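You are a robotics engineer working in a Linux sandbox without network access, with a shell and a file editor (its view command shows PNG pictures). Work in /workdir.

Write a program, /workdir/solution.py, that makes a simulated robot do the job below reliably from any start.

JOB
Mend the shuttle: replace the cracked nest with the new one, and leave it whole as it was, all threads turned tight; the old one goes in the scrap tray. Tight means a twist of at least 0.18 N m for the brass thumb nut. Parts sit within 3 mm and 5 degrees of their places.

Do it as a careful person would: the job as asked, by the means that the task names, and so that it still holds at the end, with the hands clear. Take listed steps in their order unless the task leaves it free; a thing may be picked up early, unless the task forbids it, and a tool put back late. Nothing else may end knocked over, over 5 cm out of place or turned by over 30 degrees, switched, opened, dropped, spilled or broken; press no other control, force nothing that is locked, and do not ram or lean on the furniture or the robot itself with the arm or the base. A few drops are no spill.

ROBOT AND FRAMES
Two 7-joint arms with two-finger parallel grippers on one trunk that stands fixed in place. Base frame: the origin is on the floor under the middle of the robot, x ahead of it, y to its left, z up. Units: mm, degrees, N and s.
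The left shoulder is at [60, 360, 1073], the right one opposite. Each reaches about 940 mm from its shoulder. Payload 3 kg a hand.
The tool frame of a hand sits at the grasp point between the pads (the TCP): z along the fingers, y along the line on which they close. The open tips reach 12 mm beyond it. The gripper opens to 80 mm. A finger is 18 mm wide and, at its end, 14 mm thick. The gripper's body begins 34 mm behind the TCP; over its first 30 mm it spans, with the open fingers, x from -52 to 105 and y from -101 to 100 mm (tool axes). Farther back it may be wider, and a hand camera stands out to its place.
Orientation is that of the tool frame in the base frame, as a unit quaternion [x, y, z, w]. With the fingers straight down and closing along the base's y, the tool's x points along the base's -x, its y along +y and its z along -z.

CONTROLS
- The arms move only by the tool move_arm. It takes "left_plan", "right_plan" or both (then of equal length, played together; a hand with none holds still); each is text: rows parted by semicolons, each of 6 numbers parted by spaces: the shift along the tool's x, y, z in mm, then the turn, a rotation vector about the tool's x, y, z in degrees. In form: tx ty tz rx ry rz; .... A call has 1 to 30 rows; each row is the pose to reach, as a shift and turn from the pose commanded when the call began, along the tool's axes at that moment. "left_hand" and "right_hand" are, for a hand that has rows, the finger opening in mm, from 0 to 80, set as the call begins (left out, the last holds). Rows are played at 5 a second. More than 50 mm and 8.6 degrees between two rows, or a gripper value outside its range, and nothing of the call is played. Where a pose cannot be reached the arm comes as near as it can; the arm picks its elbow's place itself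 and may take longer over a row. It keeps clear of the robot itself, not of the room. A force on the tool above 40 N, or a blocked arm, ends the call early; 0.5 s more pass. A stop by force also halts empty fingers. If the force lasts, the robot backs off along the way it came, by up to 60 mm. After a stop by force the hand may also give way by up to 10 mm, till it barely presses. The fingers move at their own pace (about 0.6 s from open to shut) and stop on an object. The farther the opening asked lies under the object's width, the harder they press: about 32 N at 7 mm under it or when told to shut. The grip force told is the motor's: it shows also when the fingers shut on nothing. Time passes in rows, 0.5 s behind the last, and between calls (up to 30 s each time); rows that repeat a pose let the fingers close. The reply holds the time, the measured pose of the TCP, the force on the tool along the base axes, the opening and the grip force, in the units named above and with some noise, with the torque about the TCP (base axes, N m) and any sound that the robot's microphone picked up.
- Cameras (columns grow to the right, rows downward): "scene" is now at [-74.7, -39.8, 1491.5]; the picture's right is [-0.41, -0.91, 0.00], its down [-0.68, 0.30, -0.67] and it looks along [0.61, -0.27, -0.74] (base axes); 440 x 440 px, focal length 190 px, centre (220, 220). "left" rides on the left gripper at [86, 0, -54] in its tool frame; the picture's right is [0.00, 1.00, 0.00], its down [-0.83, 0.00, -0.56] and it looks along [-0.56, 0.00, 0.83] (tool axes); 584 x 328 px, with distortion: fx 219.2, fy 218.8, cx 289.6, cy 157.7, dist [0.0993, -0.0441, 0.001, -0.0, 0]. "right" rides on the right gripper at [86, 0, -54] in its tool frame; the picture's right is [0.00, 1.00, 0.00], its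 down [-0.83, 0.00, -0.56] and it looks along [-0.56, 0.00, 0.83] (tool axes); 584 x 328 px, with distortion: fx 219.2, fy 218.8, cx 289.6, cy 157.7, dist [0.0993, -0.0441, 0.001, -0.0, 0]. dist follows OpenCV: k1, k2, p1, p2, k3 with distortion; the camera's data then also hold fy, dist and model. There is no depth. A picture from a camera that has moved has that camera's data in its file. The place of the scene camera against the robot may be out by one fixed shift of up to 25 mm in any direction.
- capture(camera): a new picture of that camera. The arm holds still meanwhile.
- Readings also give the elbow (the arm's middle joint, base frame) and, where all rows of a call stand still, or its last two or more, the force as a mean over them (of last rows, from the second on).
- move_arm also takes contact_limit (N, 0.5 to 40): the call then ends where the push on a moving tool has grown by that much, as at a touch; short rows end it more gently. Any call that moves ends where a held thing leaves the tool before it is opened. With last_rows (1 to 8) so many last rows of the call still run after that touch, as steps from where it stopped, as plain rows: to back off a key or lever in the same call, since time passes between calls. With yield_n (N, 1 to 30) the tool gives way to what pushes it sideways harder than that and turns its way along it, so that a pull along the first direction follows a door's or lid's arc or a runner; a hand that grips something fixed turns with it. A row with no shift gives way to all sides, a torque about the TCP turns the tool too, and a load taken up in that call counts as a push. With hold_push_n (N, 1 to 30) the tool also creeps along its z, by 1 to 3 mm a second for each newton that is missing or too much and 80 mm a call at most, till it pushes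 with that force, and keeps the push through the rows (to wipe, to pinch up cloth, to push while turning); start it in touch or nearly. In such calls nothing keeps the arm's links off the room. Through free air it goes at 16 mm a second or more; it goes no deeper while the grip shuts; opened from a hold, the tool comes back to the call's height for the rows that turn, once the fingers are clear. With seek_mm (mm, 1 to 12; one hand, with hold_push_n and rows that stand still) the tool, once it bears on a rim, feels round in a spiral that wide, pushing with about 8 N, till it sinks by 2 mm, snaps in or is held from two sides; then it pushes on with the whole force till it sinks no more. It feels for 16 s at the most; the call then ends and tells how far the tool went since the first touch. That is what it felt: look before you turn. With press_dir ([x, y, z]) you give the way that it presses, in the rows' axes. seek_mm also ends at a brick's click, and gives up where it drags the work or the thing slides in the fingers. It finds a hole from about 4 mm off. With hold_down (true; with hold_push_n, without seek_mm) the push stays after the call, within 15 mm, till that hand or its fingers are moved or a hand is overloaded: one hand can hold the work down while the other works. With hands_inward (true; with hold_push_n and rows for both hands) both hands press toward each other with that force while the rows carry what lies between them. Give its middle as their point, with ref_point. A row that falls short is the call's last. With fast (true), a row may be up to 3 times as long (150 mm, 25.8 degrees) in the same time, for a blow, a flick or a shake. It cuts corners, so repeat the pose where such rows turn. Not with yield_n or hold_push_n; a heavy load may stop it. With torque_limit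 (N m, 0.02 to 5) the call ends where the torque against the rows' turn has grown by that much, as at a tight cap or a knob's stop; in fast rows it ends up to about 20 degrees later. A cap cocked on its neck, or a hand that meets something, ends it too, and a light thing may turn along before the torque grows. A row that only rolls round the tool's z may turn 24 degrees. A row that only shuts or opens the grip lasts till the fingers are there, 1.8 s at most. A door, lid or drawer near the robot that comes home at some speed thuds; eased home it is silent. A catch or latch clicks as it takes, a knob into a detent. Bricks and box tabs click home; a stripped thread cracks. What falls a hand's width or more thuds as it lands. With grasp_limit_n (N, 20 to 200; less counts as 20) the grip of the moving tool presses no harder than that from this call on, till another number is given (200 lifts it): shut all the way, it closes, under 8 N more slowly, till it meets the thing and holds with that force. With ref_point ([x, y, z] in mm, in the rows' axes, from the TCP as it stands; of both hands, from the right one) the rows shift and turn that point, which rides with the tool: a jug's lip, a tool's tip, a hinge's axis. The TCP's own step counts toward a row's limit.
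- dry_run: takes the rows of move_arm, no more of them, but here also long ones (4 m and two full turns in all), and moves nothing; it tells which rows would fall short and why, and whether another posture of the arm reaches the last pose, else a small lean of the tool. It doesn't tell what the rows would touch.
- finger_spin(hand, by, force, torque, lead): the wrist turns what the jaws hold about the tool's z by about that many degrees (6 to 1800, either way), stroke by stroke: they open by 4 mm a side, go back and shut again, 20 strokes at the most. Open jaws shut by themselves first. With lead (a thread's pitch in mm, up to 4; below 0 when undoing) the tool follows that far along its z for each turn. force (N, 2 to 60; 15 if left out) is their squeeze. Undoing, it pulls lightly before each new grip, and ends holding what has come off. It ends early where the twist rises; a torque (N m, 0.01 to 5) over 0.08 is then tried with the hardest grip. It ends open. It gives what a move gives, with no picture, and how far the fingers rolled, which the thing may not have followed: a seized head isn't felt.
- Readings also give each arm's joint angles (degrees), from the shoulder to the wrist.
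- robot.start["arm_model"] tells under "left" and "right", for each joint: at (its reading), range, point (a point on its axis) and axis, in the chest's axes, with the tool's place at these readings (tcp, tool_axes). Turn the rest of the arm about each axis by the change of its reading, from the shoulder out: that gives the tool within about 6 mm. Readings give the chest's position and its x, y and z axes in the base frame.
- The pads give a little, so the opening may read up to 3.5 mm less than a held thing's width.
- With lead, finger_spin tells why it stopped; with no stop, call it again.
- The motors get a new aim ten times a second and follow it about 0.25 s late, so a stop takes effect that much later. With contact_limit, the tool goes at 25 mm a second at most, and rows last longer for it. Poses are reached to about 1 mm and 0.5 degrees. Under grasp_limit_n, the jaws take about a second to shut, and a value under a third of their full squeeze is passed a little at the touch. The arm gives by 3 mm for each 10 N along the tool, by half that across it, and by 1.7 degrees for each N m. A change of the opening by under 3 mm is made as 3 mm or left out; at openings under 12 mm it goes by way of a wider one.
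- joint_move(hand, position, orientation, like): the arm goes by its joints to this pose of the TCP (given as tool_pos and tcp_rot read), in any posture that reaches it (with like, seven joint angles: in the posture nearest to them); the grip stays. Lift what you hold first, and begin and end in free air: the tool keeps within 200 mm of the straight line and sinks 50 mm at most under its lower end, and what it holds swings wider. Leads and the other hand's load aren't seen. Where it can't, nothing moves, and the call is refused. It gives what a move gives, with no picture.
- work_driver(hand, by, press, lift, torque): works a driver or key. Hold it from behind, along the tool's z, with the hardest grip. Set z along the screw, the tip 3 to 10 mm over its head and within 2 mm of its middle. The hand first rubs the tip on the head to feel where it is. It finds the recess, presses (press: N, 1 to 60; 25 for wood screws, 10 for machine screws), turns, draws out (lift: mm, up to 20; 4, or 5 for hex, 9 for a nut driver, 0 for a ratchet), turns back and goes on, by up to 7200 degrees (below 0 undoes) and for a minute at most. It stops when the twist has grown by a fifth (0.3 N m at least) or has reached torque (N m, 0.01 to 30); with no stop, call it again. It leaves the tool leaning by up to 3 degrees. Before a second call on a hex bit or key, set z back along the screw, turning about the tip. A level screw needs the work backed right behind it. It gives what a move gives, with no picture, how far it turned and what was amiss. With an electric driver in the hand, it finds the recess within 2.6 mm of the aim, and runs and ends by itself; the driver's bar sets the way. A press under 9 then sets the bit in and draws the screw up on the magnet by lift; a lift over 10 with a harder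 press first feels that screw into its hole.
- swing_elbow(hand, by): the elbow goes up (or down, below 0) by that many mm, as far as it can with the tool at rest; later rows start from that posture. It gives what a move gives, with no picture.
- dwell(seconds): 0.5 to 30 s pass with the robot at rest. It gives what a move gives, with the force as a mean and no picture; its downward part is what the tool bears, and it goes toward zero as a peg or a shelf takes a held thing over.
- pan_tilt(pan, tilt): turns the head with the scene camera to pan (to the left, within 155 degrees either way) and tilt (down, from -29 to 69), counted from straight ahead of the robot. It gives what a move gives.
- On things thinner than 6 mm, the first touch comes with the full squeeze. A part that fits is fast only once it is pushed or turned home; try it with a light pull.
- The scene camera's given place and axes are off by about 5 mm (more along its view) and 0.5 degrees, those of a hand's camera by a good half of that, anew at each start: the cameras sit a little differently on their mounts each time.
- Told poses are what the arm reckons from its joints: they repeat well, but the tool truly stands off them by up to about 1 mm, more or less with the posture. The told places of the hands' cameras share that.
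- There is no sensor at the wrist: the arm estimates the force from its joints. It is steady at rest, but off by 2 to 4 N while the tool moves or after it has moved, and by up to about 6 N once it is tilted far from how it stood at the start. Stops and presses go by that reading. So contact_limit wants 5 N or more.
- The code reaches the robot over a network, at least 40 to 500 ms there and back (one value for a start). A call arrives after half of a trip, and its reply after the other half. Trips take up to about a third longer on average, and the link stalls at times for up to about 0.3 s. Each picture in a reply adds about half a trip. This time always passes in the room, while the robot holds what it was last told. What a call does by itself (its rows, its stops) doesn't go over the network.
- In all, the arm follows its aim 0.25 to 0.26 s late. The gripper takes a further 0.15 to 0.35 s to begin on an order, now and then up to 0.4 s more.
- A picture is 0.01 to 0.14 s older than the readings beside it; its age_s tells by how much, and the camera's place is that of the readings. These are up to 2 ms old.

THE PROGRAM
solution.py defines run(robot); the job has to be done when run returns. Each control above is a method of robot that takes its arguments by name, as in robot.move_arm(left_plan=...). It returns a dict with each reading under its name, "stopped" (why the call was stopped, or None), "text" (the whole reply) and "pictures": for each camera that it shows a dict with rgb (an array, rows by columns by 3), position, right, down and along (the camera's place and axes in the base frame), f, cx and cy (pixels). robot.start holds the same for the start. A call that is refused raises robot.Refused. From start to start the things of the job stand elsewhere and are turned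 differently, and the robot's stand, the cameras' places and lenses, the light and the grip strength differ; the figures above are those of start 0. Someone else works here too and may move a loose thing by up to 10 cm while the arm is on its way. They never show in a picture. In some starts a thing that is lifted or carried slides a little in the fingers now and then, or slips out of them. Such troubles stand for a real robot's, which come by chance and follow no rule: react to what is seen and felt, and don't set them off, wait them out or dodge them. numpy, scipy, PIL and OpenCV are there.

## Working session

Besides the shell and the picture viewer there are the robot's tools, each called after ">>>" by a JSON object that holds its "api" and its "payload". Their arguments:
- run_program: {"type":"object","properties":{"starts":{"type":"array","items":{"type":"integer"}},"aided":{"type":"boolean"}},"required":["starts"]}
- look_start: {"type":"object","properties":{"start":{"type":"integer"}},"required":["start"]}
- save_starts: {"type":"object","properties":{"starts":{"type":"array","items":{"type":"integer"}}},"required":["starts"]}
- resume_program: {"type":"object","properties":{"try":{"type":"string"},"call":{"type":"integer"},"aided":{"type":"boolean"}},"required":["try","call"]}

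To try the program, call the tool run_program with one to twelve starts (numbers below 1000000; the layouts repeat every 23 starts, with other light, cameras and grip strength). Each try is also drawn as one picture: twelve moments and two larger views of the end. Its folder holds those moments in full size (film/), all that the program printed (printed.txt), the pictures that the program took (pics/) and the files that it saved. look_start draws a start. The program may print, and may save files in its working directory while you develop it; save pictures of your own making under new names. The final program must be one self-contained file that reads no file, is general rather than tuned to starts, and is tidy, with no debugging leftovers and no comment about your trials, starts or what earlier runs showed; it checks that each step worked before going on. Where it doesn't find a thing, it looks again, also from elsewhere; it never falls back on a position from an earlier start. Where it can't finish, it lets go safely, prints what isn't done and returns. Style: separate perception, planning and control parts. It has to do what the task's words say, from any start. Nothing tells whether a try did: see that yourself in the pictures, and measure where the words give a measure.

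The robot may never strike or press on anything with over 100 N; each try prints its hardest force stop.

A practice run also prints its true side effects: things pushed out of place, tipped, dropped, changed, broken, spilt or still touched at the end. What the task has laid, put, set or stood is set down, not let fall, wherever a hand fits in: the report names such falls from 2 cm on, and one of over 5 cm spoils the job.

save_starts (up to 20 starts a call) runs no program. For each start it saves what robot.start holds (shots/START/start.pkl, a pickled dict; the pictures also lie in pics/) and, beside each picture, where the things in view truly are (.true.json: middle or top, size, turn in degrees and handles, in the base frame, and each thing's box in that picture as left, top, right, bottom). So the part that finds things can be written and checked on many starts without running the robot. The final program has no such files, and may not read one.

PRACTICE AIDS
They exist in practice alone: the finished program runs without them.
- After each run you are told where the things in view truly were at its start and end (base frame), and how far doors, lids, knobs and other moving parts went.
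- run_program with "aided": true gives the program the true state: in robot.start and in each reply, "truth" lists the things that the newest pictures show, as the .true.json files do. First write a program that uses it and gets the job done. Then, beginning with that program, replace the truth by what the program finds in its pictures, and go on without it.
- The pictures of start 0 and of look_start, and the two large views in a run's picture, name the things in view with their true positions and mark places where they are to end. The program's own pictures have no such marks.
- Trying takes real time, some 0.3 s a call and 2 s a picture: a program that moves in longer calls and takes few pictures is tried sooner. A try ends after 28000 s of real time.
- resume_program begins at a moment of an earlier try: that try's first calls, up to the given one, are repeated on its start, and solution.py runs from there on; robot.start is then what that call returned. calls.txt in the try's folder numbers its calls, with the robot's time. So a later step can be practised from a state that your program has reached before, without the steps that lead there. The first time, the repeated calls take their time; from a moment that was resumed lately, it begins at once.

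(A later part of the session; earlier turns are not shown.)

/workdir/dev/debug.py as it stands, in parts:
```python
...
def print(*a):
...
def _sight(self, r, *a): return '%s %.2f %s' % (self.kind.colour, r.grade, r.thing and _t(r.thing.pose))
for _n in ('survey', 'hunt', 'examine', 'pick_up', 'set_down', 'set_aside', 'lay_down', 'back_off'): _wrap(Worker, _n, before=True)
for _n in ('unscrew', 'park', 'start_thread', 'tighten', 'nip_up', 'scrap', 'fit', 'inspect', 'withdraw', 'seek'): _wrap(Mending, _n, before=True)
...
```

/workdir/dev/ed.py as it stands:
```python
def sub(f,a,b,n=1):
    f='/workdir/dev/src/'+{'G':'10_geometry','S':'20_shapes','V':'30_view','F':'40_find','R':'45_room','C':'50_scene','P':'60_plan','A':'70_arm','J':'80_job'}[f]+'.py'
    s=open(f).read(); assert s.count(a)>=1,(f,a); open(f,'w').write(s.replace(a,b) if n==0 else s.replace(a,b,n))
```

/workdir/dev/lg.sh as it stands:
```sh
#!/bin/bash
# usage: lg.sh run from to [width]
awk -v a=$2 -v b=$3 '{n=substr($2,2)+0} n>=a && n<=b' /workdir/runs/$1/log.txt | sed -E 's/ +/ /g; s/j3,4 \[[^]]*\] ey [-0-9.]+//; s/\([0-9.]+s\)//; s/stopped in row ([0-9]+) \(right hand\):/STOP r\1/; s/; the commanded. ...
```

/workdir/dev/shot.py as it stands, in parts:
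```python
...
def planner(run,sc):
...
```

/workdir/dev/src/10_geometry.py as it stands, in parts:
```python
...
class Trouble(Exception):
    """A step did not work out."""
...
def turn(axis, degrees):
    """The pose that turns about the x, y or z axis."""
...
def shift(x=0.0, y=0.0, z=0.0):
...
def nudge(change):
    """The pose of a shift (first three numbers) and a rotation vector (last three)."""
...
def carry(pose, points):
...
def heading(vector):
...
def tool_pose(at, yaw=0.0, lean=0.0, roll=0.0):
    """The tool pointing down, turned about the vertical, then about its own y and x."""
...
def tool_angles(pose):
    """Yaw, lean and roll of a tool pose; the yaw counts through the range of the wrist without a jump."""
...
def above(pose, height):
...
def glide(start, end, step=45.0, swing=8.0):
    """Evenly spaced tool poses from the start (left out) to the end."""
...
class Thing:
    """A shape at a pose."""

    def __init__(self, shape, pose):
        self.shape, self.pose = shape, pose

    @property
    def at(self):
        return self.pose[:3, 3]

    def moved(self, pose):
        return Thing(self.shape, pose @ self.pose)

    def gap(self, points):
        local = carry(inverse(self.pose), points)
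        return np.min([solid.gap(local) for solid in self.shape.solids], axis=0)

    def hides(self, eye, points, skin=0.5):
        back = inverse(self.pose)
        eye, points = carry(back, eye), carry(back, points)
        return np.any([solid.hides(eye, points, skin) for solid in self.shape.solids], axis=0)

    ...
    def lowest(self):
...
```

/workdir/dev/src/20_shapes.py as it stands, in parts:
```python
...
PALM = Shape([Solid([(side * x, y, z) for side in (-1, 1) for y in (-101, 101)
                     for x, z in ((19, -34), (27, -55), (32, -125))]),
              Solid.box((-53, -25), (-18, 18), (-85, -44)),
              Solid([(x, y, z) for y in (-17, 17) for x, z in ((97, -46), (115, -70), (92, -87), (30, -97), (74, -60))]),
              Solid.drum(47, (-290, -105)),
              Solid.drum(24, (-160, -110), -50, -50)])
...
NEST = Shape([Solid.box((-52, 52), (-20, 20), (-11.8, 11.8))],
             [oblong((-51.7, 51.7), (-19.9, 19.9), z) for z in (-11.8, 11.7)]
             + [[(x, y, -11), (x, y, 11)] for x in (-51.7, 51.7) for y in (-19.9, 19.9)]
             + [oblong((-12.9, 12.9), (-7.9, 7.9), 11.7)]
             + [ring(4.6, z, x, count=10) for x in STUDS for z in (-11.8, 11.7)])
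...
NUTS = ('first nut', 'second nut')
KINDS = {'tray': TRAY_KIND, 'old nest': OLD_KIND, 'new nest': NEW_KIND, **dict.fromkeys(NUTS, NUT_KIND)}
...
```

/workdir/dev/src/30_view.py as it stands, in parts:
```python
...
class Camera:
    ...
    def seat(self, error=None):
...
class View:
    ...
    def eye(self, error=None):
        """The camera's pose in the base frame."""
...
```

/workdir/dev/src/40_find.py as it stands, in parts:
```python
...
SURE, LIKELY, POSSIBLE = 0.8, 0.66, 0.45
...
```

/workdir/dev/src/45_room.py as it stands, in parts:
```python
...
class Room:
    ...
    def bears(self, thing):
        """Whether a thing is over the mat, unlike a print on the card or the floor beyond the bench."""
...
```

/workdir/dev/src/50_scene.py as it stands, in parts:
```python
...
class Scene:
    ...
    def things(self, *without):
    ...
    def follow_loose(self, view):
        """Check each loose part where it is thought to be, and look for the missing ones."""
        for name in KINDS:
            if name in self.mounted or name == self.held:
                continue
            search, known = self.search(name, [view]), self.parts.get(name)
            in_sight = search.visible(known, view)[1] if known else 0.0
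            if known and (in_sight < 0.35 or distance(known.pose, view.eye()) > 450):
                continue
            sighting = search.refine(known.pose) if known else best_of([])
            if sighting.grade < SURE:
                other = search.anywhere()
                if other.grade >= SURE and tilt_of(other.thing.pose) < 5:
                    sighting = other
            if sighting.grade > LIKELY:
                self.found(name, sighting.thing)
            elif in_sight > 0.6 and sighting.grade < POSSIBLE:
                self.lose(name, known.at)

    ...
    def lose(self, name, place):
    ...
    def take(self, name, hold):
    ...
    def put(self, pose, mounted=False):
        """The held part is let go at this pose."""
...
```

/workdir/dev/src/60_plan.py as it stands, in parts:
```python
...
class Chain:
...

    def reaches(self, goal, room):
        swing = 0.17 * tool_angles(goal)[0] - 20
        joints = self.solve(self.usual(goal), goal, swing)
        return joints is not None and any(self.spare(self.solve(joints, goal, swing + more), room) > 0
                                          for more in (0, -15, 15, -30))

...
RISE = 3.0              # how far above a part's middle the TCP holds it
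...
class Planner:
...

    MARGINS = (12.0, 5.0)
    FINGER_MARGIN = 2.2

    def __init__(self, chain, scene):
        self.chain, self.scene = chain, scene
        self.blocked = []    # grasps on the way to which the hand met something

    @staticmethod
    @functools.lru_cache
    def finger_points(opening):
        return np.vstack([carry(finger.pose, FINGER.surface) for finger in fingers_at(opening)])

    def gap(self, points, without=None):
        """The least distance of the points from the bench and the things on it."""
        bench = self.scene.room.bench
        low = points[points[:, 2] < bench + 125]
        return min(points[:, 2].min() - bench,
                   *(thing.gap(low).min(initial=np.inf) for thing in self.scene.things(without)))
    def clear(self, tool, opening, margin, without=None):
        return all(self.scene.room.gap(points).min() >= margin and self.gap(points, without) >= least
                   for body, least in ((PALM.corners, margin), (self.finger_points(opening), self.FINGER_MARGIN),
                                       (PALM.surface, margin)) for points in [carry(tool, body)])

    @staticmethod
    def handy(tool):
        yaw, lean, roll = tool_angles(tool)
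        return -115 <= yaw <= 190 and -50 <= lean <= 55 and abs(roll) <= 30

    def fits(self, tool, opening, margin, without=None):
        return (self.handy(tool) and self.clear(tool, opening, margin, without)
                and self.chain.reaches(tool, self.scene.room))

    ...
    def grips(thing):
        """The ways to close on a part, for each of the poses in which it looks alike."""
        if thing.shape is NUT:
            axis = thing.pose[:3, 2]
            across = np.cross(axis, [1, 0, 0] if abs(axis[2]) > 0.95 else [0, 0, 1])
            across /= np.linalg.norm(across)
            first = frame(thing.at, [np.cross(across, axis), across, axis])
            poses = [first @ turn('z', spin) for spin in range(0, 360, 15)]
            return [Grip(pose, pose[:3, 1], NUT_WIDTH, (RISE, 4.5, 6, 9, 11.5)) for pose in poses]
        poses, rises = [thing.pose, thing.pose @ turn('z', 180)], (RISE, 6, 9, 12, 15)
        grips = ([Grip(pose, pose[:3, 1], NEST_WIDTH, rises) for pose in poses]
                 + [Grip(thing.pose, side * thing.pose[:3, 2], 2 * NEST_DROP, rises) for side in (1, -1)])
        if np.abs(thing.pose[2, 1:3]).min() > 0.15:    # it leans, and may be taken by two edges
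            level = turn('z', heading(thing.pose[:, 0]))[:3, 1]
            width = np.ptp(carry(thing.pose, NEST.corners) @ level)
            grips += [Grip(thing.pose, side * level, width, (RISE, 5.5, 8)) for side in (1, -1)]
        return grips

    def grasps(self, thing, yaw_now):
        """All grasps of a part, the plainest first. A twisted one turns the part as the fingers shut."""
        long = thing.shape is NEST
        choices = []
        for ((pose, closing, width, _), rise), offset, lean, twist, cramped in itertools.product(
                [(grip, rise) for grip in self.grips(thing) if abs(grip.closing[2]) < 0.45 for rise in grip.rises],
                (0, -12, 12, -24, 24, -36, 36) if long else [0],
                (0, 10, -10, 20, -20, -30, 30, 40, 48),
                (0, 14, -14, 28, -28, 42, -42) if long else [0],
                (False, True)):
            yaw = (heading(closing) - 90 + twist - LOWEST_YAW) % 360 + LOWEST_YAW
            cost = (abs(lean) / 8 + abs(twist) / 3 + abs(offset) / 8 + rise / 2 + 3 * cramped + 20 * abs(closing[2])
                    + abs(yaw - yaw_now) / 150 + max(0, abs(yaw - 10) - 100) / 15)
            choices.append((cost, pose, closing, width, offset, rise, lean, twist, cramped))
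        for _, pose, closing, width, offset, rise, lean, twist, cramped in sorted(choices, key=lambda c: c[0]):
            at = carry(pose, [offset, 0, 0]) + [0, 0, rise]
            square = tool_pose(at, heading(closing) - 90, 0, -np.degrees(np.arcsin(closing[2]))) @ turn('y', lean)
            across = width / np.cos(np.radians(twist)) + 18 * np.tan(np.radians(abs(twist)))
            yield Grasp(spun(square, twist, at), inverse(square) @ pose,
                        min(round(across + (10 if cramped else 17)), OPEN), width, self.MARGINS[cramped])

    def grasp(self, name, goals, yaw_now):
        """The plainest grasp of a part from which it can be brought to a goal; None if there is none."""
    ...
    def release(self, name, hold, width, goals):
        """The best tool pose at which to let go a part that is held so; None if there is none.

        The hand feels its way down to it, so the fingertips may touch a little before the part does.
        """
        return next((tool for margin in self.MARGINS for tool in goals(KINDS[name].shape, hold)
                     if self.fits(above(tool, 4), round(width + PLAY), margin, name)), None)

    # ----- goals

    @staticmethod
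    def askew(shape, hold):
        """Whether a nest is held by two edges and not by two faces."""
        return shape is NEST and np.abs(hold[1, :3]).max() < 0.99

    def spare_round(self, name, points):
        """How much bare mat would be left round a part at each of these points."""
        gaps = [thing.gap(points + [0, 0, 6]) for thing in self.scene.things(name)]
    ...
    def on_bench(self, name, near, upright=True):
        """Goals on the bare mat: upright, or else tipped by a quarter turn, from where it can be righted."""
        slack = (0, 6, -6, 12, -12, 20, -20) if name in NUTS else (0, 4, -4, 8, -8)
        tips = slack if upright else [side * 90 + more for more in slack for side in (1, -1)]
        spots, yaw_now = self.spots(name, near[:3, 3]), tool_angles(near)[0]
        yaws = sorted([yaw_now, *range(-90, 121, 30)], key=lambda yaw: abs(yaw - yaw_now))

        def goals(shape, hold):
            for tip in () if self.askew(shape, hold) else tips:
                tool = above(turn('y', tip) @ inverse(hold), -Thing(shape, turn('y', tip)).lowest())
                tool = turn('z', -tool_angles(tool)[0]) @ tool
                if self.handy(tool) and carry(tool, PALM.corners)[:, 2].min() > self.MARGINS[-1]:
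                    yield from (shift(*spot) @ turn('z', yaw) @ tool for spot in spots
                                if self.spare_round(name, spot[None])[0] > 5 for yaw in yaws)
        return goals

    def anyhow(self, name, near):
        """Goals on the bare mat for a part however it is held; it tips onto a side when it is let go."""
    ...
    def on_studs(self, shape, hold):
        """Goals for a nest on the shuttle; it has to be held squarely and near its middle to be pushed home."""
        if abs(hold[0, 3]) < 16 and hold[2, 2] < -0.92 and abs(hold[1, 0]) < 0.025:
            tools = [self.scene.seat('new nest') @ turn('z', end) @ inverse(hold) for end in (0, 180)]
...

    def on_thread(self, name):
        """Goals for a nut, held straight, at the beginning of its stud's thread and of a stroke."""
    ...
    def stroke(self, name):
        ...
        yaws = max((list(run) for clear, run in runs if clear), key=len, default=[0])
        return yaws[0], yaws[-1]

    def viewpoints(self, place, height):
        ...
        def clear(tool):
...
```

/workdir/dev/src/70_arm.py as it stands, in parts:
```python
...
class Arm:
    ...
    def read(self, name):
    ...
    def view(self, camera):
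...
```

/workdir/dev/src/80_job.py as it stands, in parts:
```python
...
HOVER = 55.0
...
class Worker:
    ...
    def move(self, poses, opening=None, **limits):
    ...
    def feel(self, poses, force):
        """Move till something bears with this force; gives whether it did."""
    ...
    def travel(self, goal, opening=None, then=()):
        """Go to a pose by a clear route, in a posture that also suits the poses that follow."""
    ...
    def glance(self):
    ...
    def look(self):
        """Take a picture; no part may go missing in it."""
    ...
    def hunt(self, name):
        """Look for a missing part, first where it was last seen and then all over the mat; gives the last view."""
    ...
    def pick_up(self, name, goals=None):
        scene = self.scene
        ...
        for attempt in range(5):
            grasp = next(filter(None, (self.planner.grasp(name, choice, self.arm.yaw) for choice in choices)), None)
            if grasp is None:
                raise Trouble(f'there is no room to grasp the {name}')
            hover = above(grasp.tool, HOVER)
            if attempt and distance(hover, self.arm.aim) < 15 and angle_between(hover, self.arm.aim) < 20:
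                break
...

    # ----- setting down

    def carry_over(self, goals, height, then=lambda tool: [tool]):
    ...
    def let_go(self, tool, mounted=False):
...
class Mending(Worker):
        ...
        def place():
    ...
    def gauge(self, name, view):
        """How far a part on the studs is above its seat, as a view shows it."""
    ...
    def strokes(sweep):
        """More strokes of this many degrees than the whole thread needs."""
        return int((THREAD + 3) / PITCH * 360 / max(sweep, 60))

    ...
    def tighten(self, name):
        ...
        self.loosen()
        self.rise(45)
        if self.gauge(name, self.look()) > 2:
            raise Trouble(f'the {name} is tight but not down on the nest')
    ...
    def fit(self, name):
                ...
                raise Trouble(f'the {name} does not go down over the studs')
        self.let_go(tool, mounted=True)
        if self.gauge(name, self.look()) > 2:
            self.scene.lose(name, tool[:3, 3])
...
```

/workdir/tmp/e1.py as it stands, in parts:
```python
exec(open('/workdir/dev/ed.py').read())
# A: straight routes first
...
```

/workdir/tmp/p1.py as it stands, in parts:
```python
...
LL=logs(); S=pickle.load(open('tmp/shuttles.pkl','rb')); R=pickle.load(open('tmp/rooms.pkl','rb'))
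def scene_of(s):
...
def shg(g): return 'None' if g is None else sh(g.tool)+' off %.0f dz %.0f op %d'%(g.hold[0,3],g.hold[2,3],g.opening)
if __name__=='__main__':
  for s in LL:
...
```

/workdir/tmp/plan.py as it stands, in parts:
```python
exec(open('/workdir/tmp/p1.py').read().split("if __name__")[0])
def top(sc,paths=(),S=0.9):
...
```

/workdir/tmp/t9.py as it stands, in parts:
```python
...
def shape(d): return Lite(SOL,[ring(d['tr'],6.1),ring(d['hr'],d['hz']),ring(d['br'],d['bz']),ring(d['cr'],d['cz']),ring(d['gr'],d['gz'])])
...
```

View /workdir/tmp/m0.png

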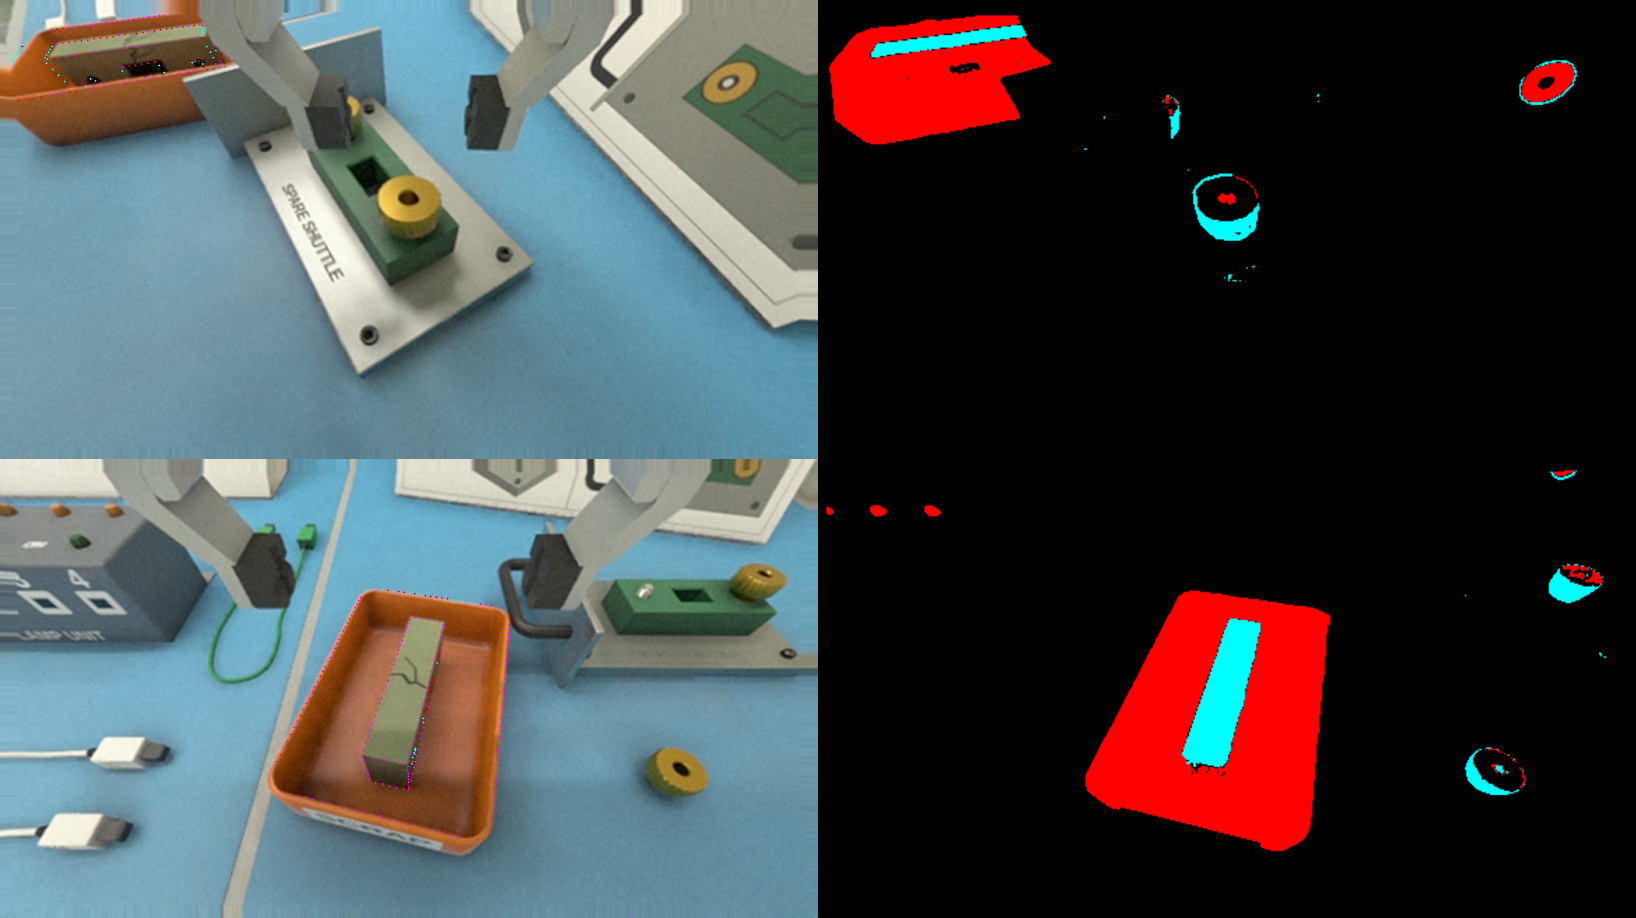

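```bash
cd /workdir; dev/lg.sh 027_start26 176 300 150 | grep -v " m[0-9]\|joint\|anywhere\|observe\|grasp None" | head -70
```

```text
 330.4 #179 PRINT Trouble: the new nest slipped out of the fingers
 330.4 #179 BACK_OFF
 331.4 #180 HUNT new nest
 334.6 #182 EXAMINE new nest
 350.1 #188 . identify new nest [ 691.6 -294.3 738.9] h90.0 t90.0 
 350.1 #188 FIT new nest
 350.1 #188 PICK_UP new nest
 350.1 #188 . grasp new nest [ 691.6 -318.3 747.9] [-90. 40. -0.] off [12.6 0. 22.3] op 41 
 359.8 #190 . grasp new nest [ 691.2 -318.1 747.9] [-89.5 40. -0. ] off [12.6 0. 22.3] op 41 
 372.0 #196 . in_hand 0.92 [13.3 0. 20.9] axis [-0.2 57.3 -0.1] 
 372.0 #196 SET_ASIDE
 372.0 #196 SET_DOWN
 377.3 #199 . in_hand 0.96 [13.3 0.1 21.1] axis [-0.2 57.3 -0. ] 
 378.6 #201 . in_hand 0.96 [13.3 0.1 21.1] axis [-0.2 57.3 -0.1] 
 383.3 #203 . touch_down 1.2 
 387.2 #206 PICK_UP new nest
 387.2 #206 . grasp new nest [ 634.8 -341.9 809.9] [10.2 48. 0. ] off [-29. 0. 26.1] op 57 
 396.5 #209 . grasp new nest [ 634.6 -325.5 809.9] [-4.7 48. 0. ] off [-29. 0. 26.1] op 57 
 399.6 #211 . grasp new nest [ 634.8 -325.6 809.9] [-4.5 48. 0. ] off [-29. 0. 26.1] op 57 
 409.6 #217 . in_hand 0.91 [-28.6 -0. 27.3] axis [-39.9 -0. -41.1] 
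 409.6 #217 SET_ASIDE
 409.6 #217 SET_DOWN
 411.3 #219 . in_hand 0.88 [-27.6 -0. 27. ] axis [-40. 0. -41.] 
 416.4 #221 . touch_down 0.7 
 420.1 #224 PICK_UP new nest
 420.1 #224 . grasp new nest [ 642.1 -327.1 809.9] [-4.4 48. 0. ] off [-29. 0. 26.1] op 57 
 423.9 #226 . grasp new nest [ 642. -327.1 809.9] [-4.4 48. 0. ] off [-29. 0. 26.1] op 57 
 434.1 #232 . in_hand 0.93 [-29.9 -0. 26.5] axis [-38.2 -0.1 -42.7] 
 434.1 #232 SET_ASIDE
 434.1 #232 SET_DOWN
 439.5 #235 . in_hand 0.69 [-31.7 0.1 32.4] axis [-42.2 0.1 -38.8] 
 439.5 #235 PRINT Trouble: the new nest cannot be set down as it is held
 439.5 #235 BACK_OFF
 441.8 #236 FIT new nest
 441.8 #236 SET_ASIDE
 441.8 #236 SET_DOWN
 445.3 #238 . in_hand 0.92 [-28.9 0.1 28.8] axis [-40.3 0. -40.8] 
 446.7 #240 . in_hand 0.91 [-29.4 0. 28.3] axis [-39.7 -0.1 -41.4] 
 452.1 #242 . touch_down -0.5 
 455.8 #245 PICK_UP new nest
 455.8 #245 . grasp new nest [ 641.5 -325.7 809.9] [-0.2 48. -0. ] off [-29. 0. 26.1] op 57 
 459.5 #247 . grasp new nest [ 640.9 -325.6 809.9] [-0.3 48. -0. ] off [-29. 0. 26.1] op 57 
 469.9 #253 . in_hand 0.90 [-27.8 -0. 27.3] axis [-40.3 0.1 -40.7] 
 469.9 #253 SET_ASIDE
 469.9 #253 SET_DOWN
 471.6 #255 . in_hand 0.89 [-29.7 0.1 26.8] axis [-39.1 0. -41.8] 
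 476.7 #257 . touch_down -0.7 
 480.4 #260 PICK_UP new nest
 480.4 #260 . grasp new nest [ 640.3 -326. 809.9] [-0.1 48. 0. ] off [-29. 0. 26.1] op 57 
 483.5 #262 . grasp new nest [ 639.7 -326.1 809.9] [-0.4 48. 0. ] off [-29. 0. 26.1] op 57 
 493.6 #268 . in_hand 0.89 [-29.7 0. 26.9] axis [-39.2 0.1 -41.7] 
 493.6 #268 SET_ASIDE
 493.6 #268 SET_DOWN
 497.5 #270 . in_hand 0.66 [-25.7 -0.1 29.7] axis [-43.1 0. -37.8] 
 497.5 #270 PRINT Trouble: the new nest cannot be set down as it is held
 497.5 #270 BACK_OFF
 499.6 #271 SET_ASIDE
 499.6 #271 SET_DOWN
 502.8 #273 . in_hand 0.86 [-29.4 0.1 27.9] axis [-40.1 0.1 -40.9] 
 504.5 #275 . in_hand 0.77 [-28.3 0. 27.8] axis [-40.5 -0. -40.5] 
 509.6 #277 . touch_down 0.5 
 513.5 #280 FIT new nest
 513.5 #280 PICK_UP new nest
 513.5 #280 . grasp new nest [ 643.7 -325.1 809.9] [-0.6 48. -0. ] off [-29. 0. 26.1] op 57 
 516.4 #282 . grasp new nest [ 643.6 -324.8 809.9] [-0.6 48. -0. ] off [-29. 0. 26.1] op 57 
 526.4 #288 . in_hand 0.90 [-29.3 0.1 26.6] axis [-39.3 0.3 -41.7] 
 526.4 #288 SET_ASIDE
 526.4 #288 SET_DOWN
 530.6 #290 . in_hand 0.69 [-25.2 0. 28.7] axis [-42.6 0.2 -38.3] 
 530.6 #290 PRINT Trouble: the new nest cannot be set down as it is held
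```

```bash
cd /workdir; dev/lg.sh 027_start10 118 200 150 | grep -v " m[0-9]\|joint\|anywhere\|observe\|grasp None" | head -40;  dev/lg.sh 027_start31 157 240 150 | grep -v " m[0-9]\|joint\|anywhere\|observe\|grasp None" | head -50
```

```text
 236.8 #121 PRINT Trouble: the old nest slipped out of the fingers
 236.8 #121 BACK_OFF
 238.1 #122 HUNT old nest
 242.5 #124 EXAMINE old nest
 264.6 #131 . identify old nest [826.7 -44.2 754.5] h82.7 t20.7 
 264.6 #131 SCRAP old nest
 264.6 #131 PICK_UP old nest
 264.6 #131 . grasp old nest [823.9 -66.6 777.9] [ 66.4 -20. -3.3] off [-13.1 -0.8 29.7] op 63 
 295.9 #135 . grasp old nest [823.9 -65.7 777.9] [ 66.4 -20. -3.3] off [-13.1 -0.8 29.7] op 63 
 317.2 #141 . in_hand 0.87 [-14.3 -0.6 30.1] axis [-37.5 0.3 -43.3] 
 317.2 #141 SET_ASIDE
 317.2 #141 SET_DOWN
 322.2 #144 . in_hand 0.91 [-14.3 -0.6 30.4] axis [-37.7 0.7 -43.1] 
 327.6 #146 . touch_down 0.2 
 331.7 #149 PICK_UP old nest
 331.7 #149 . grasp old nest [651.2 21.8 737.8] [ 66.3 -10. 0. ] off [-10.8 -0. 8. ] op 50 
 335.6 #151 . grasp old nest [650.9 22. 737.8] [ 66.3 -10. 0. ] off [-10.8 0. 8. ] op 50 
 346.8 #157 . in_hand 0.93 [-10.9 0. 9. ] axis [ -9.3 -0.1 -56.5] 
 346.8 #157 SET_ASIDE
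 346.8 #157 SET_DOWN
 348.6 #159 . in_hand 0.93 [-10.9 0.1 9. ] axis [ -9.3 -0.2 -56.5] 
 353.9 #161 . touch_down 0.1 
 357.9 #164 PICK_UP old nest
 357.9 #164 . grasp old nest [651.3 21.1 737.8] [ 66.4 -10. -0. ] off [-10.8 -0. 8. ] op 50 
 361.6 #166 . grasp old nest [651.3 21. 737.8] [ 66.4 -10. -0. ] off [-10.8 0. 8. ] op 50 
 372.2 #172 . in_hand 0.93 [-11.6 -0. 9. ] axis [ -9.4 -0.3 -56.5] 
 372.2 #172 SET_DOWN
 377.5 #175 . in_hand 0.93 [-11.4 0. 9.2] axis [ -9.5 -0.4 -56.5] 
 377.5 #175 PRINT Trouble: the old nest cannot be set down as it is held
 377.5 #175 BACK_OFF
 379.8 #176 SCRAP old nest
 379.8 #176 SET_ASIDE
 379.8 #176 SET_DOWN
 384.0 #179 . in_hand 0.95 [-11.4 0. 9.2] axis [ -9.5 -0.5 -56.5] 
 389.6 #181 . touch_down -0.4 
 393.7 #184 PICK_UP old nest
 393.7 #184 . grasp old nest [656.1 31.5 737.8] [-23.6 20. 0. ] off [-2.1 0. 5.6] op 57 
 396.6 #186 . grasp old nest [656. 31.4 737.8] [-23.6 20. 0. ] off [-2.1 0. 5.6] op 57 
 406.3 #192 . in_hand 0.95 [-2.6 -0. 6.4] axis [ 20. -0. -53.7] 
 406.3 #192 SET_DOWN
 315.1 #160 PRINT Trouble: the new nest slipped out of the fingers
 315.1 #160 BACK_OFF
 316.2 #161 HUNT new nest
 318.7 #163 EXAMINE new nest
 332.9 #169 . identify new nest [ 681.6 -322.5 731.7] h135.3 t180.0 
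 332.9 #169 PARK first nut
 332.9 #169 PICK_UP first nut
 332.9 #169 . grasp first nut [ 653.1 -255.7 734.6] [-60. -0. 0.] off [0. 0. 3.] op 44 
 336.6 #171 . grasp first nut [ 653.1 -255.6 734.6] [-60. -0. 0.] off [0. 0. 3.] op 44 
 347.0 #177 . in_hand 0.88 [ 0.5 -0. 2.7] axis [ 1.2 -0. -57.3] 
 347.0 #177 SET_ASIDE
 347.0 #177 SET_DOWN
 350.1 #179 . in_hand 0.88 [ 0.3 -0. 2.8] axis [ 2. -0.1 -57.3] 
 355.2 #181 . touch_down 0.0 
 359.5 #184 FIT new nest
 359.5 #184 PICK_UP new nest
 359.5 #184 . grasp new nest [ 664.4 -305.8 737.7] [-44.6 -30. -0. ] off [-17.8 0. 17.2] op 50 
 366.5 #186 . grasp new nest [ 664.6 -306.3 737.7] [-44.6 -30. -0. ] off [-17.8 0. 17.2] op 50 
 380.6 #192 . in_hand 0.90 [-17.1 -0.1 16.5] axis [28.9 -0.2 49.5] 
 380.6 #192 SET_ASIDE
 380.6 #192 SET_DOWN
 387.4 #195 . in_hand 0.84 [-17.7 -0.1 15.3] axis [27.6 -0.1 50.2] 
 392.8 #197 . touch_down 0.6 
 396.8 #200 PICK_UP new nest
 396.8 #200 . grasp new nest [ 641.8 -330.9 810.9] [-30. -30. -0.] off [19.5 0. 33.8] op 57 
 401.9 #202 . grasp new nest [ 643.2 -331.6 810.9] [-29.8 -30. -0. ] off [19.5 0. 33.8] op 57 
 412.9 #208 . in_hand 0.90 [19.8 0.1 33.4] axis [ 49.5 0.1 -28.9] 
 412.9 #208 SET_ASIDE
 412.9 #208 SET_DOWN
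 421.1 #211 . in_hand 0.92 [20. 0.1 33. ] axis [ 49.5 0. -28.8] 
 426.5 #213 . touch_down -0.2 
 430.7 #216 PICK_UP new nest
 430.7 #216 . grasp new nest [ 638.6 -383.7 734.7] [119.9 -0. 0. ] off [0. 0. 3.] op 57 
 433.4 #218 . grasp new nest [ 638.7 -383.9 734.7] [120. -0. 0.] off [0. 0. 3.] op 57 
 443.3 #224 . in_hand 0.88 [-0.4 -0.1 3.2] axis [ -0.1 0.1 -57.3] 
 446.7 #226 PRINT Trouble: the new nest slipped out of the fingers
 446.7 #226 BACK_OFF
 447.8 #227 HUNT new nest
 452.3 #230 FIT new nest
 452.3 #230 PICK_UP new nest
 452.3 #230 . grasp new nest [ 688.4 -348.3 734.7] [-70. -0. -0.] off [12. 0. 3.] op 50 
 456.5 #232 . grasp new nest [ 688.1 -349. 734.7] [-70. -0. -0.] off [12. 0. 3.] op 50 
 465.5 #238 . in_hand 0.92 [12.1 -0. 2.8] axis [ 0.4 -0. -57.3] 
```

```bash
cd /workdir/runs; grep -h "in_hand" 02[3-7]*/log.txt | awk '{print $5}' | sort -n | uniq -c | awk '{printf "%s:%s ",$2,$1}'; echo; grep "in_hand 0.[4-7]" 02[3-7]*/log.txt | cut -c1-140
```

```text
0.56:1 0.59:1 0.64:1 0.65:1 0.66:4 0.68:3 0.69:5 0.70:1 0.71:1 0.72:1 0.73:1 0.74:1 0.77:2 0.78:2 0.79:1 0.80:1 0.83:4 0.84:3 0.85:3 0.86:12 0.87:19 0.88:24 0.89:43 0.90:38 0.91:42 0.92:90 0.93:74 0.94:76 0.95:59 0.96:13 0.98:1 
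023_start1/log.txt: 278.5 #136    . in_hand 0.69 [1.8 0.  5.5] axis [-19.8  -0.1 -53.8] (0.3s)
023_start1/log.txt: 281.9 #138    . in_hand 0.79 [1.8 0.1 5.5] axis [-19.7  -0.2 -53.8] (0.3s)
026_start32/log.txt: 196.9 #95    . in_hand 0.68 [-1.8  0.1 11.2] axis [56.7  0.1  8.3] (0.4s)
026_start32/log.txt: 199.7 #97    . in_hand 0.70 [-1.8  0.1 11.3] axis [56.8  0.2  7.5] (0.4s)
027_start26/log.txt: 265.9 #139    . in_hand 0.59 [ 2.  -0.1  2.7] axis [  1.4 -42.4  38.5] (0.5s)
027_start26/log.txt: 269.6 #141    . in_hand 0.56 [ 1.3 -0.   2.8] axis [  1.6 -42.4  38.5] (0.3s)
027_start26/log.txt: 439.5 #235    . in_hand 0.69 [-31.7   0.1  32.4] axis [-42.2   0.1 -38.8] (0.2s)
027_start26/log.txt: 497.5 #270    . in_hand 0.66 [-25.7  -0.1  29.7] axis [-43.1   0.  -37.8] (0.3s)
027_start26/log.txt: 504.5 #275    . in_hand 0.77 [-28.3   0.   27.8] axis [-40.5  -0.  -40.5] (0.2s)
027_start26/log.txt: 530.6 #290    . in_hand 0.69 [-25.2   0.   28.7] axis [-42.6   0.2 -38.3] (0.3s)
027_start26/log.txt: 535.8 #293    . in_hand 0.74 [-28.3  -0.   25.2] axis [-39.9   0.2 -41.1] (0.3s)
027_start26/log.txt: 584.2 #323    . in_hand 0.78 [-27.6   0.   27.6] axis [-40.3   0.  -40.7] (0.3s)
027_start26/log.txt: 633.9 #353    . in_hand 0.72 [-27.7   0.   27.6] axis [-40.6   0.2 -40.4] (0.3s)
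027_start26/log.txt: 635.7 #355    . in_hand 0.64 [-30.   -0.   24.7] axis [-40.2   0.2 -40.9] (0.3s)
027_start26/log.txt: 662.8 #370    . in_hand 0.69 [-35.4  -0.   30.6] axis [-40.3   0.1 -40.8] (0.3s)
027_start26/log.txt: 667.5 #375    . in_hand 0.69 [-35.1   0.   30.8] axis [-40.4   0.  -40.6] (0.4s)
027_start26/log.txt: 670.2 #378    . in_hand 0.66 [-38.    0.1  32.2] axis [-40.5   0.1 -40.5] (0.4s)
027_start26/log.txt: 695.2 #391    . in_hand 0.78 [-27.3   0.1  27.2] axis [-40.4  -0.  -40.7] (0.3s)
027_start26/log.txt: 696.9 #393    . in_hand 0.68 [-31.3  -0.1  22. ] axis [-39.2   0.3 -41.8] (0.3s)
027_start26/log.txt: 722.7 #410    . in_hand 0.71 [-27.3   0.   27.6] axis [-40.9  -0.  -40.1] (0.3s)
027_start26/log.txt: 724.4 #412    . in_hand 0.73 [-27.9   0.   27.3] axis [-40.4  -0.  -40.6] (0.3s)
027_start26/log.txt: 751.0 #427    . in_hand 0.66 [-26.   -0.1  29.8] axis [-43.2   0.2 -37.6] (0.3s)
027_start26/log.txt: 756.1 #430    . in_hand 0.66 [-30.1  -0.   24.4] axis [-40.4   0.1 -40.6] (0.3s)
027_start26/log.txt: 785.0 #448    . in_hand 0.68 [-29.8  -0.1  25.6] axis [-40.6   0.  -40.5] (0.3s)
027_start26/log.txt: 873.2 #497    . in_hand 0.65 [-22.7   0.   27.8] axis [-42.4   0.  -38.5] (0.3s)
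027_start28/log.txt: 341.3 #188    . in_hand 0.77 [0.7 0.  2.3] axis [-10.7  -0.  -56.3] (0.3s)
```

```bash
cd /workdir; cat > tmp/e2.py <<'E'
exec(open('/workdir/dev/ed.py').read())
# 1 give
sub('P','''    @staticmethod
    @functools.lru_cache
    def finger_points''','''    @property
    def give(self):
        """Limits give a little once a part is in the hand, since it never sits there quite as planned."""
        return 2.0 if self.scene.held else 0.0

    @staticmethod
    @functools.lru_cache
    def finger_points''')
sub('P','''        return all(self.scene.room.gap(points).min() >= margin and self.gap(points, without) >= least
                   for body, least in ((PALM.corners, margin), (self.finger_points(opening), self.FINGER_MARGIN),
                                       (PALM.surface, margin)) for points in [carry(tool, body)])

    @staticmethod
    def handy(tool):
        yaw, lean, roll = tool_angles(tool)
        return -115 <= yaw <= 190 and -50 <= lean <= 55 and abs(roll) <= 30
''','''        for body, least in ((PALM.corners, margin), (self.finger_points(opening), self.FINGER_MARGIN),
                            (PALM.surface, margin)):
            points = carry(tool, body)
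            if self.scene.room.gap(points).min() + self.give < margin or self.gap(points, without) + self.give < least:
                return False
        return True

    def handy(self, tool):
        yaw, lean, roll = tool_angles(tool)
        return max(-115 - yaw, yaw - 190, -50 - lean, lean - 55, abs(roll) - 30) <= 1.5 * self.give
''')
sub('P','''self.chain.reaches(tool, self.scene.room))''','''self.chain.reaches(tool, self.scene.room, 4 * self.give))''')
sub('P','''    def reaches(self, goal, room):''','''    def reaches(self, goal, room, give=0.0):''')
sub('P','''swing + more), room) > 0
''','''swing + more), room) > -give
''')
sub('P','''carry(tool, PALM.corners)[:, 2].min() > self.MARGINS[-1]:''','''carry(tool, PALM.corners)[:, 2].min() > 0:''')
sub('P','''if abs(hold[0, 3]) < 16 and hold[2, 2] < -0.92 and abs(hold[1, 0]) < 0.025:''','''if abs(hold[0, 3]) < 16 + self.give and hold[2, 2] < 0.01 * self.give - 0.92 and abs(hold[1, 0]) < 0.025:''')
# 2 rises and leans
sub('P','''(RISE, 6, 9, 12, 15)
''','''(RISE, 6, 9, 12, 15, 19, 23)
''')
sub('P','''(0, 10, -10, 20, -20, -30, 30, 40, 48),''','''(0, 10, -10, 20, -20, -30, 30, 40, -40, 48, -48),''')
sub('P','''        for ((pose, closing, width, _), rise), offset, lean, twist, cramped in itertools.product(
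                [(grip, rise) for grip in self.grips(thing) if abs(grip.closing[2]) < 0.45 for rise in grip.rises],
                (0, -12, 12, -24, 24, -36, 36) if long else [0],
''','''        places = [(grip, carry(grip.pose, [offset, 0, 0]) + [0, 0, rise], abs(offset) / 8 + rise / 2)
                  for grip in self.grips(thing) if abs(grip.closing[2]) < 0.45
                  for rise in grip.rises for offset in ((0, -12, 12, -24, 24, -36, 36) if long else [0])]
        for ((pose, closing, width, _), at, cost), lean, twist, cramped in itertools.product(
                [place for place in places if not long or thing.gap(place[1]) < 3.5],
''')
sub('P','''            cost = (abs(lean) / 8 + abs(twist) / 3 + abs(offset) / 8 + rise / 2 + 3 * cramped + 20 * abs(closing[2])
                    + abs(yaw - yaw_now) / 150 + max(0, abs(yaw - 10) - 100) / 15)
            choices.append((cost, pose, closing, width, offset, rise, lean, twist, cramped))
        for _, pose, closing, width, offset, rise, lean, twist, cramped in sorted(choices, key=lambda c: c[0]):
            at = carry(pose, [offset, 0, 0]) + [0, 0, rise]
''','''            cost += (abs(lean) / 8 + abs(twist) / 3 + 3 * cramped + 20 * abs(closing[2])
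                     + abs(yaw - yaw_now) / 150 + max(0, abs(yaw - 10) - 100) / 15)
            choices.append((cost, pose, closing, width, at, lean, twist, cramped))
        for _, pose, closing, width, at, lean, twist, cramped in sorted(choices, key=lambda choice: choice[0]):
''')
# 3 tipped parts face the robot
sub('P','''        """Goals on the bare mat: upright, or else tipped by a quarter turn, from where it can be righted."""
''','''        """Goals on the bare mat: upright, or else tipped with its top toward the robot, from where it can be righted."""
''')
sub('P','''        yaws = sorted([yaw_now, *range(-90, 121, 30)], key=lambda yaw: abs(yaw - yaw_now))

''','''
        def awkwardness(tool, hold):
            return abs(tool_angles(tool)[0] - yaw_now) if upright else (tool @ hold)[0, 2]

''')
sub('P','''                    yield from (shift(*spot) @ turn('z', yaw) @ tool for spot in spots
                                if self.spare_round(name, spot[None])[0] > 5 for yaw in yaws)
''','''                    tools = sorted((turn('z', yaw) @ tool for yaw in [yaw_now, *range(-90, 181, 30)]),
                                   key=lambda turned: awkwardness(turned, hold))
                    yield from (shift(*spot) @ turned for spot in spots if self.spare_round(name, spot[None])[0] > 5
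                                for turned in tools[:None if upright else 5])
''')
# 4 shove
sub('P','''    # ----- goals
''','''    def lanes(self, name):
        """Directions and lengths by which a part could be pushed to have more room round it, the best first."""
        thing, lanes = self.scene.parts[name], []
        body, foot = carry(thing.pose, thing.shape.surface), np.r_[thing.at[:2], self.scene.room.bench]
        for angle in heading(thing.pose[:, 0]) + np.arange(0, 360, 30 if name in NUTS else 90):
            way = turn('z', angle)[:3, 0]
            for length in range(10, 131, 10):
                if self.gap(body + way * length, name) < -3 or self.scene.room.gap(body + way * length).min() < 0:
                    break
                before, after = self.spare_round(name, np.array([foot, foot + way * length]))
                if after > before + 10:
                    lanes.append((length / 10 - min(after, 25), angle, length))
        return [lane[1:] for lane in sorted(lanes)]

    def push(self, name):
        """The first and the last pose of a push with shut fingers along a lane; None if there is none."""
        thing = self.scene.parts[name]
        body = carry(thing.pose, thing.shape.surface)
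        for angle, length in self.lanes(name):
            way = turn('z', angle)[:3, 0]
            rear = body[body @ way < (body @ way).min() + 4].mean(0)
            yaws = sorted((angle + quarter + 135) % 360 - 135 for quarter in (0, 90, 180, 270))
            for rise, lean, back, yaw in itertools.product((RISE, 8, 13), (0, -20, 20), (15, 21), sorted(yaws, key=abs)):
                start, end = (tool_pose(rear + way * run + [0, 0, rise], yaw, lean) for run in (-back, length - 12))
                if (self.fits(start, 0, self.MARGINS[-1]) and self.fits(end, 0, self.MARGINS[-1], name)
                        and all(self.clear(tool, 0, self.MARGINS[-1], name) for tool in glide(start, end, 8))):
                    return start, end
        return None

    # ----- goals
''')
sub('J','''            if grasp is None:
                raise Trouble(f'there is no room to grasp the {name}')
''','''            if grasp is None:
                self.push_free(name)
                continue
''')
sub('J','''    # ----- setting down
''','''    def push_free(self, name):
        """Push a part that the fingers cannot get round to where there is more room, and find it there."""
        push = self.planner.push(name)
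        if push is None:
            raise Trouble(f'there is no room to grasp the {name}')
        start, end = push
        self.travel(above(start, HOVER), 0, push)
        self.look()
        self.move(glide(self.arm.aim, start), contact_limit=8)
        self.scene.lose(name, (self.scene.parts[name].pose + end - start)[:3, 3])
        self.feel(glide(start, end), 15)
        self.move(glide(self.arm.aim, start, 4)[:1])
        self.rise(HOVER)
        self.hunt(name)

    # ----- setting down
''')
# 5 losses only from near by
sub('C','''            elif in_sight > 0.6 and sighting.grade < POSSIBLE:
''','''            elif in_sight > 0.6 and sighting.grade < POSSIBLE and np.linalg.norm((known.pose - view.eye())[:2, 3]) < 200:
''')
sub('J','''        self.rise(45)
        if self.gauge(name, self.look()) > 2:''','''        self.rise(45)
        if self.gauge(name, self.glance()) > 2:''')
sub('J','''        self.let_go(tool, mounted=True)
        if self.gauge(name, self.look()) > 2:''','''        self.let_go(tool, mounted=True)
        if self.gauge(name, self.glance()) > 2:''')
# 6 stroke
sub('P','''        return yaws[0], yaws[-1]
''','''        if yaws[-1] - yaws[0] < 40:
            raise Trouble(f'there is no room to turn the {name}')
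        return yaws[0], yaws[-1]
''')
sub('J','''/ max(sweep, 60))''','''/ sweep)''')
E
python tmp/e2.py
sed -i "s/for _n in ('survey', 'hunt', 'examine', 'pick_up',/for _n in ('survey', 'hunt', 'examine', 'pick_up', 'push_free',/" dev/debug.py
cat > tmp/t28.py <<'E'
# offline regrasp chains
exec(open('/workdir/tmp/p1.py').read().split("if __name__")[0])
import multiprocessing as mp
def chain(job):
    s,name,rest,seed=job; rng=np.random.default_rng(seed); sc,pl=scene_of(s)
    for n in NUTS:
        t=tool_pose(sc.seat(n)[:3,3]+[0,0,25],120); sc.take(n,shift(z=3)@turn('y',180))
        g=pl.release(n,sc.hold,27,pl.on_bench(n,t)); sc.put(g@sc.hold)
    sc.mounted=set(); sc.parts['old nest']=Thing(NEST,sc.parts['tray'].pose@shift(z=16))
    home=sc.parts[name].at
    if name in NUTS: sc.parts['new nest']=Thing(NEST,sc.seat('new nest')); sc.mounted={'new nest'}
    kind=KINDS[name]; target=sc.seat(name)[:3,3]
    for _ in range(2000):
        xy=home+(target-home)*rng.random()+rng.normal(0,35,3); lev=rng.choice([0,12,36] if name in NUTS else [0,12],p=[.8,.15,.05] if name in NUTS else [.9,.1])
        th=Thing(kind.shape,shift(xy[0],xy[1],sc.room.bench+lev)@turn('z',rng.uniform(0,360))@kind.rests[rest]); body=carry(th.pose,th.shape.surface)
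        foot=np.array([[*th.at[:2],sc.room.bench+lev-2]])
        if pl.gap(body,name)>-0.5 and sc.room.bears(th) and sc.room.gap(body).min()>0 and (lev==0 or min(t.gap(foot)[0] for t in sc.things(name))<-1): break
    sc.parts[name]=th; first='%s h%.0f'%(th.at.round(),heading(th.pose[:,0]))
    goals=pl.on_thread(name) if name in NUTS else pl.on_studs
    near=tool_pose(th.at+[0,0,100]); out=[]; t0=time.time()
    ways=lambda near:[pl.on_bench(name,near),pl.on_bench(name,near,False),pl.anyhow(name,near)]
    for k in range(6):
        g=None
        for i,c in enumerate([goals]+ways(near)):
            g=pl.grasp(name,c,tool_angles(near)[0])
            if g: break
        if not g:
            p=pl.push(name)
            if p is None: out.append('STUCK'); break
            d=(p[1]-p[0])[:3,3]; d*=1-5/np.linalg.norm(d); th=sc.parts[name].moved(shift(*d)); sc.parts[name]=th.moved(shift(z=sc.room.bench-th.lowest())) if pl.spare_round(name,np.array([[*th.at[:2],sc.room.bench]]))[0]>-30 else th
            out.append('push%.0f'%np.linalg.norm(d)); continue
        hold=nudge([rng.normal(0,.6),0,rng.normal(0,.6),0,rng.normal(0,.7),0])@g.hold
        sc.take(name,hold); near=above(g.tool,55)
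        if pl.release(name,hold,g.width,goals) is not None: out.append('OK(%d)'%tool_angles(g.tool)[1]); break
        for j,c in enumerate(ways(near)):
            t=pl.release(name,hold,g.width,c)
            if t is not None: break
        if t is None: out.append('NOREL'); break
        out.append('%s>%s(%d,%d)'%('GUTA'[i],'UTA'[j],tool_angles(g.tool)[1],tool_angles(t)[1])); sc.put(t@hold); near=above(t,55)
    return '%2d %s r%d %s: %s  %.0fs'%(s,name,rest,first,' '.join(out),time.time()-t0)
if __name__=='__main__':
    what=sys.argv[1]; base=int(sys.argv[2]) if len(sys.argv)>2 else 0
    jobs=[(s,'new nest' if what=='nest' else 'first nut',r,base+100*s+r) for s in LL for r in ((0,1,2,4) if what=='nest' else (0,1,2,3))]
    with mp.Pool(mp.cpu_count()) as P:
        for r in P.imap(chain,jobs): print(r,flush=True)
E
nproc; export OMP_NUM_THREADS=1 OPENBLAS_NUM_THREADS=1; timeout 560 python tmp/t28.py nest
```

```text
2
 0 new nest r0 [ 699. -378.  732.] h21: OK(0)  0s
 0 new nest r1 [ 678. -368.  732.] h145: T>T(-30,55) U>U(-30,51) OK(0)  7s
 0 new nest r2 [ 657. -377.  740.] h-98: T>T(39,-50) U>U(-30,52) OK(0)  9s
 0 new nest r4 [ 634. -399.  772.] h48: U>U(47,-33) OK(0)  3s
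 1 new nest r0 [ 790. -240.  743.] h-145: OK(0)  0s
 1 new nest r1 [ 761. -385.  731.] h169: T>T(-30,55) U>U(-30,50) OK(0)  13s
 1 new nest r2 [ 891. -325.  740.] h167: T>T(39,-48) U>U(-30,53) OK(0)  10s
 1 new nest r4 [ 845. -368.  772.] h144: U>U(-30,53) OK(0)  2s
 3 new nest r0 [ 666. -368.  732.] h11: OK(0)  0s
 3 new nest r1 [ 642. -371.  732.] h-96: T>T(-30,56) U>U(-30,52) OK(0)  7s
 3 new nest r2 [ 622. -301.  740.] h128: T>T(39,-50) U>U(-30,53) OK(0)  9s
 3 new nest r4 [ 666. -274.  772.] h2: U>U(47,-33) OK(0)  3s
 4 new nest r0 [ 882. -169.  732.] h26: U>U(-30,-29) OK(0)  6s
 4 new nest r1 [ 877. -258.  732.] h131: A>A(19,0) T>T(-30,55) U>U(-30,51) OK(0)  27s
 4 new nest r2 [ 882. -269.  740.] h-89: T>T(-40,50) U>U(-30,51) OK(0)  17s
 4 new nest r4 [ 909. -273.  772.] h-37: T>T(-30,-29) T>T(0,0) U>U(-30,52) OK(0)  29s
 6 new nest r0 [ 658. -312.  732.] h162: OK(0)  0s
 6 new nest r1 [ 663. -355.  732.] h-28: T>T(-30,55) U>U(-30,51) OK(0)  7s
 6 new nest r2 [ 708. -421.  740.] h-138: T>T(39,-50) U>U(-30,52) OK(0)  9s
 6 new nest r4 [ 689. -336.  772.] h110: U>U(-30,53) OK(0)  2s
 9 new nest r0 [ 657. -448.  732.] h179: U>U(9,10) OK(0)  5s
 9 new nest r1 [ 658. -364.  732.] h144: T>T(39,-48) U>U(-30,52) OK(0)  7s
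 9 new nest r2 [ 713. -402.  740.] h-143: T>T(39,-48) U>U(-30,51) OK(0)  9s
 9 new nest r4 [ 715. -429.  772.] h7: U>U(-30,51) OK(0)  4s
10 new nest r0 [ 690. -410.  731.] h89: OK(0)  0s
10 new nest r1 [ 627. -431.  731.] h39: T>T(39,-50) U>U(-30,53) OK(0)  7s
10 new nest r2 [ 643. -314.  740.] h-160: T>T(39,-50) U>U(-30,51) OK(0)  9s
10 new nest r4 [ 655. -423.  772.] h-59: T>T(0,0) U>U(-30,52) OK(0)  15s
11 new nest r0 [ 737. -420.  732.] h76: OK(0)  0s
11 new nest r1 [ 732. -436.  732.] h-70: T>T(-30,56) U>U(-30,52) OK(0)  11s
11 new nest r2 [ 699. -368.  740.] h-50: T>T(39,-49) U>U(-30,52) OK(0)  10s
11 new nest r4 [ 707. -369.  772.] h14: U>U(-30,51) OK(0)  7s
12 new nest r0 [ 707. -340.  732.] h130: OK(0)  0s
12 new nest r1 [ 730. -357.  732.] h5: T>T(-30,55) U>U(-30,51) OK(0)  7s
12 new nest r2 [ 652. -365.  740.] h121: T>T(39,-50) U>U(-30,52) OK(0)  10s
12 new nest r4 [ 756. -238.  784.] h96: U>U(-30,51) OK(0)  2s
15 new nest r0 [ 940. -154.  732.] h-117: STUCK  18s
15 new nest r1 [ 911. -176.  732.] h-165: T>T(39,-49) U>U(-30,52) OK(0)  12s
15 new nest r2 [ 902. -187.  741.] h-96: A>A(-30,0) T>T(-40,49) U>U(-30,51) OK(0)  65s
15 new nest r4 [ 871. -233.  773.] h-177: U>U(-30,51) OK(0)  2s
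17 new nest r0 [ 899. -331.  732.] h35: OK(-20)  0s
17 new nest r1 [ 884. -296.  732.] h33: T>T(-30,55) U>U(-30,50) OK(0)  6s
17 new nest r2 [ 914. -263.  740.] h-146: T>T(-40,49) U>U(-30,51) OK(0)  11s
17 new nest r4 [ 884. -336.  772.] h112: U>U(-40,45) OK(0)  3s
19 new nest r0 [ 720. -279.  744.] h-39: OK(0)  0s
19 new nest r1 [ 732. -232.  744.] h-180: T>T(-30,57) U>U(-30,51) OK(0)  8s
19 new nest r2 [ 616. -309.  740.] h-150: T>T(39,-50) U>U(-30,52) OK(0)  11s
19 new nest r4 [ 810. -271.  784.] h138: U>U(-30,52) OK(0)  3s
```

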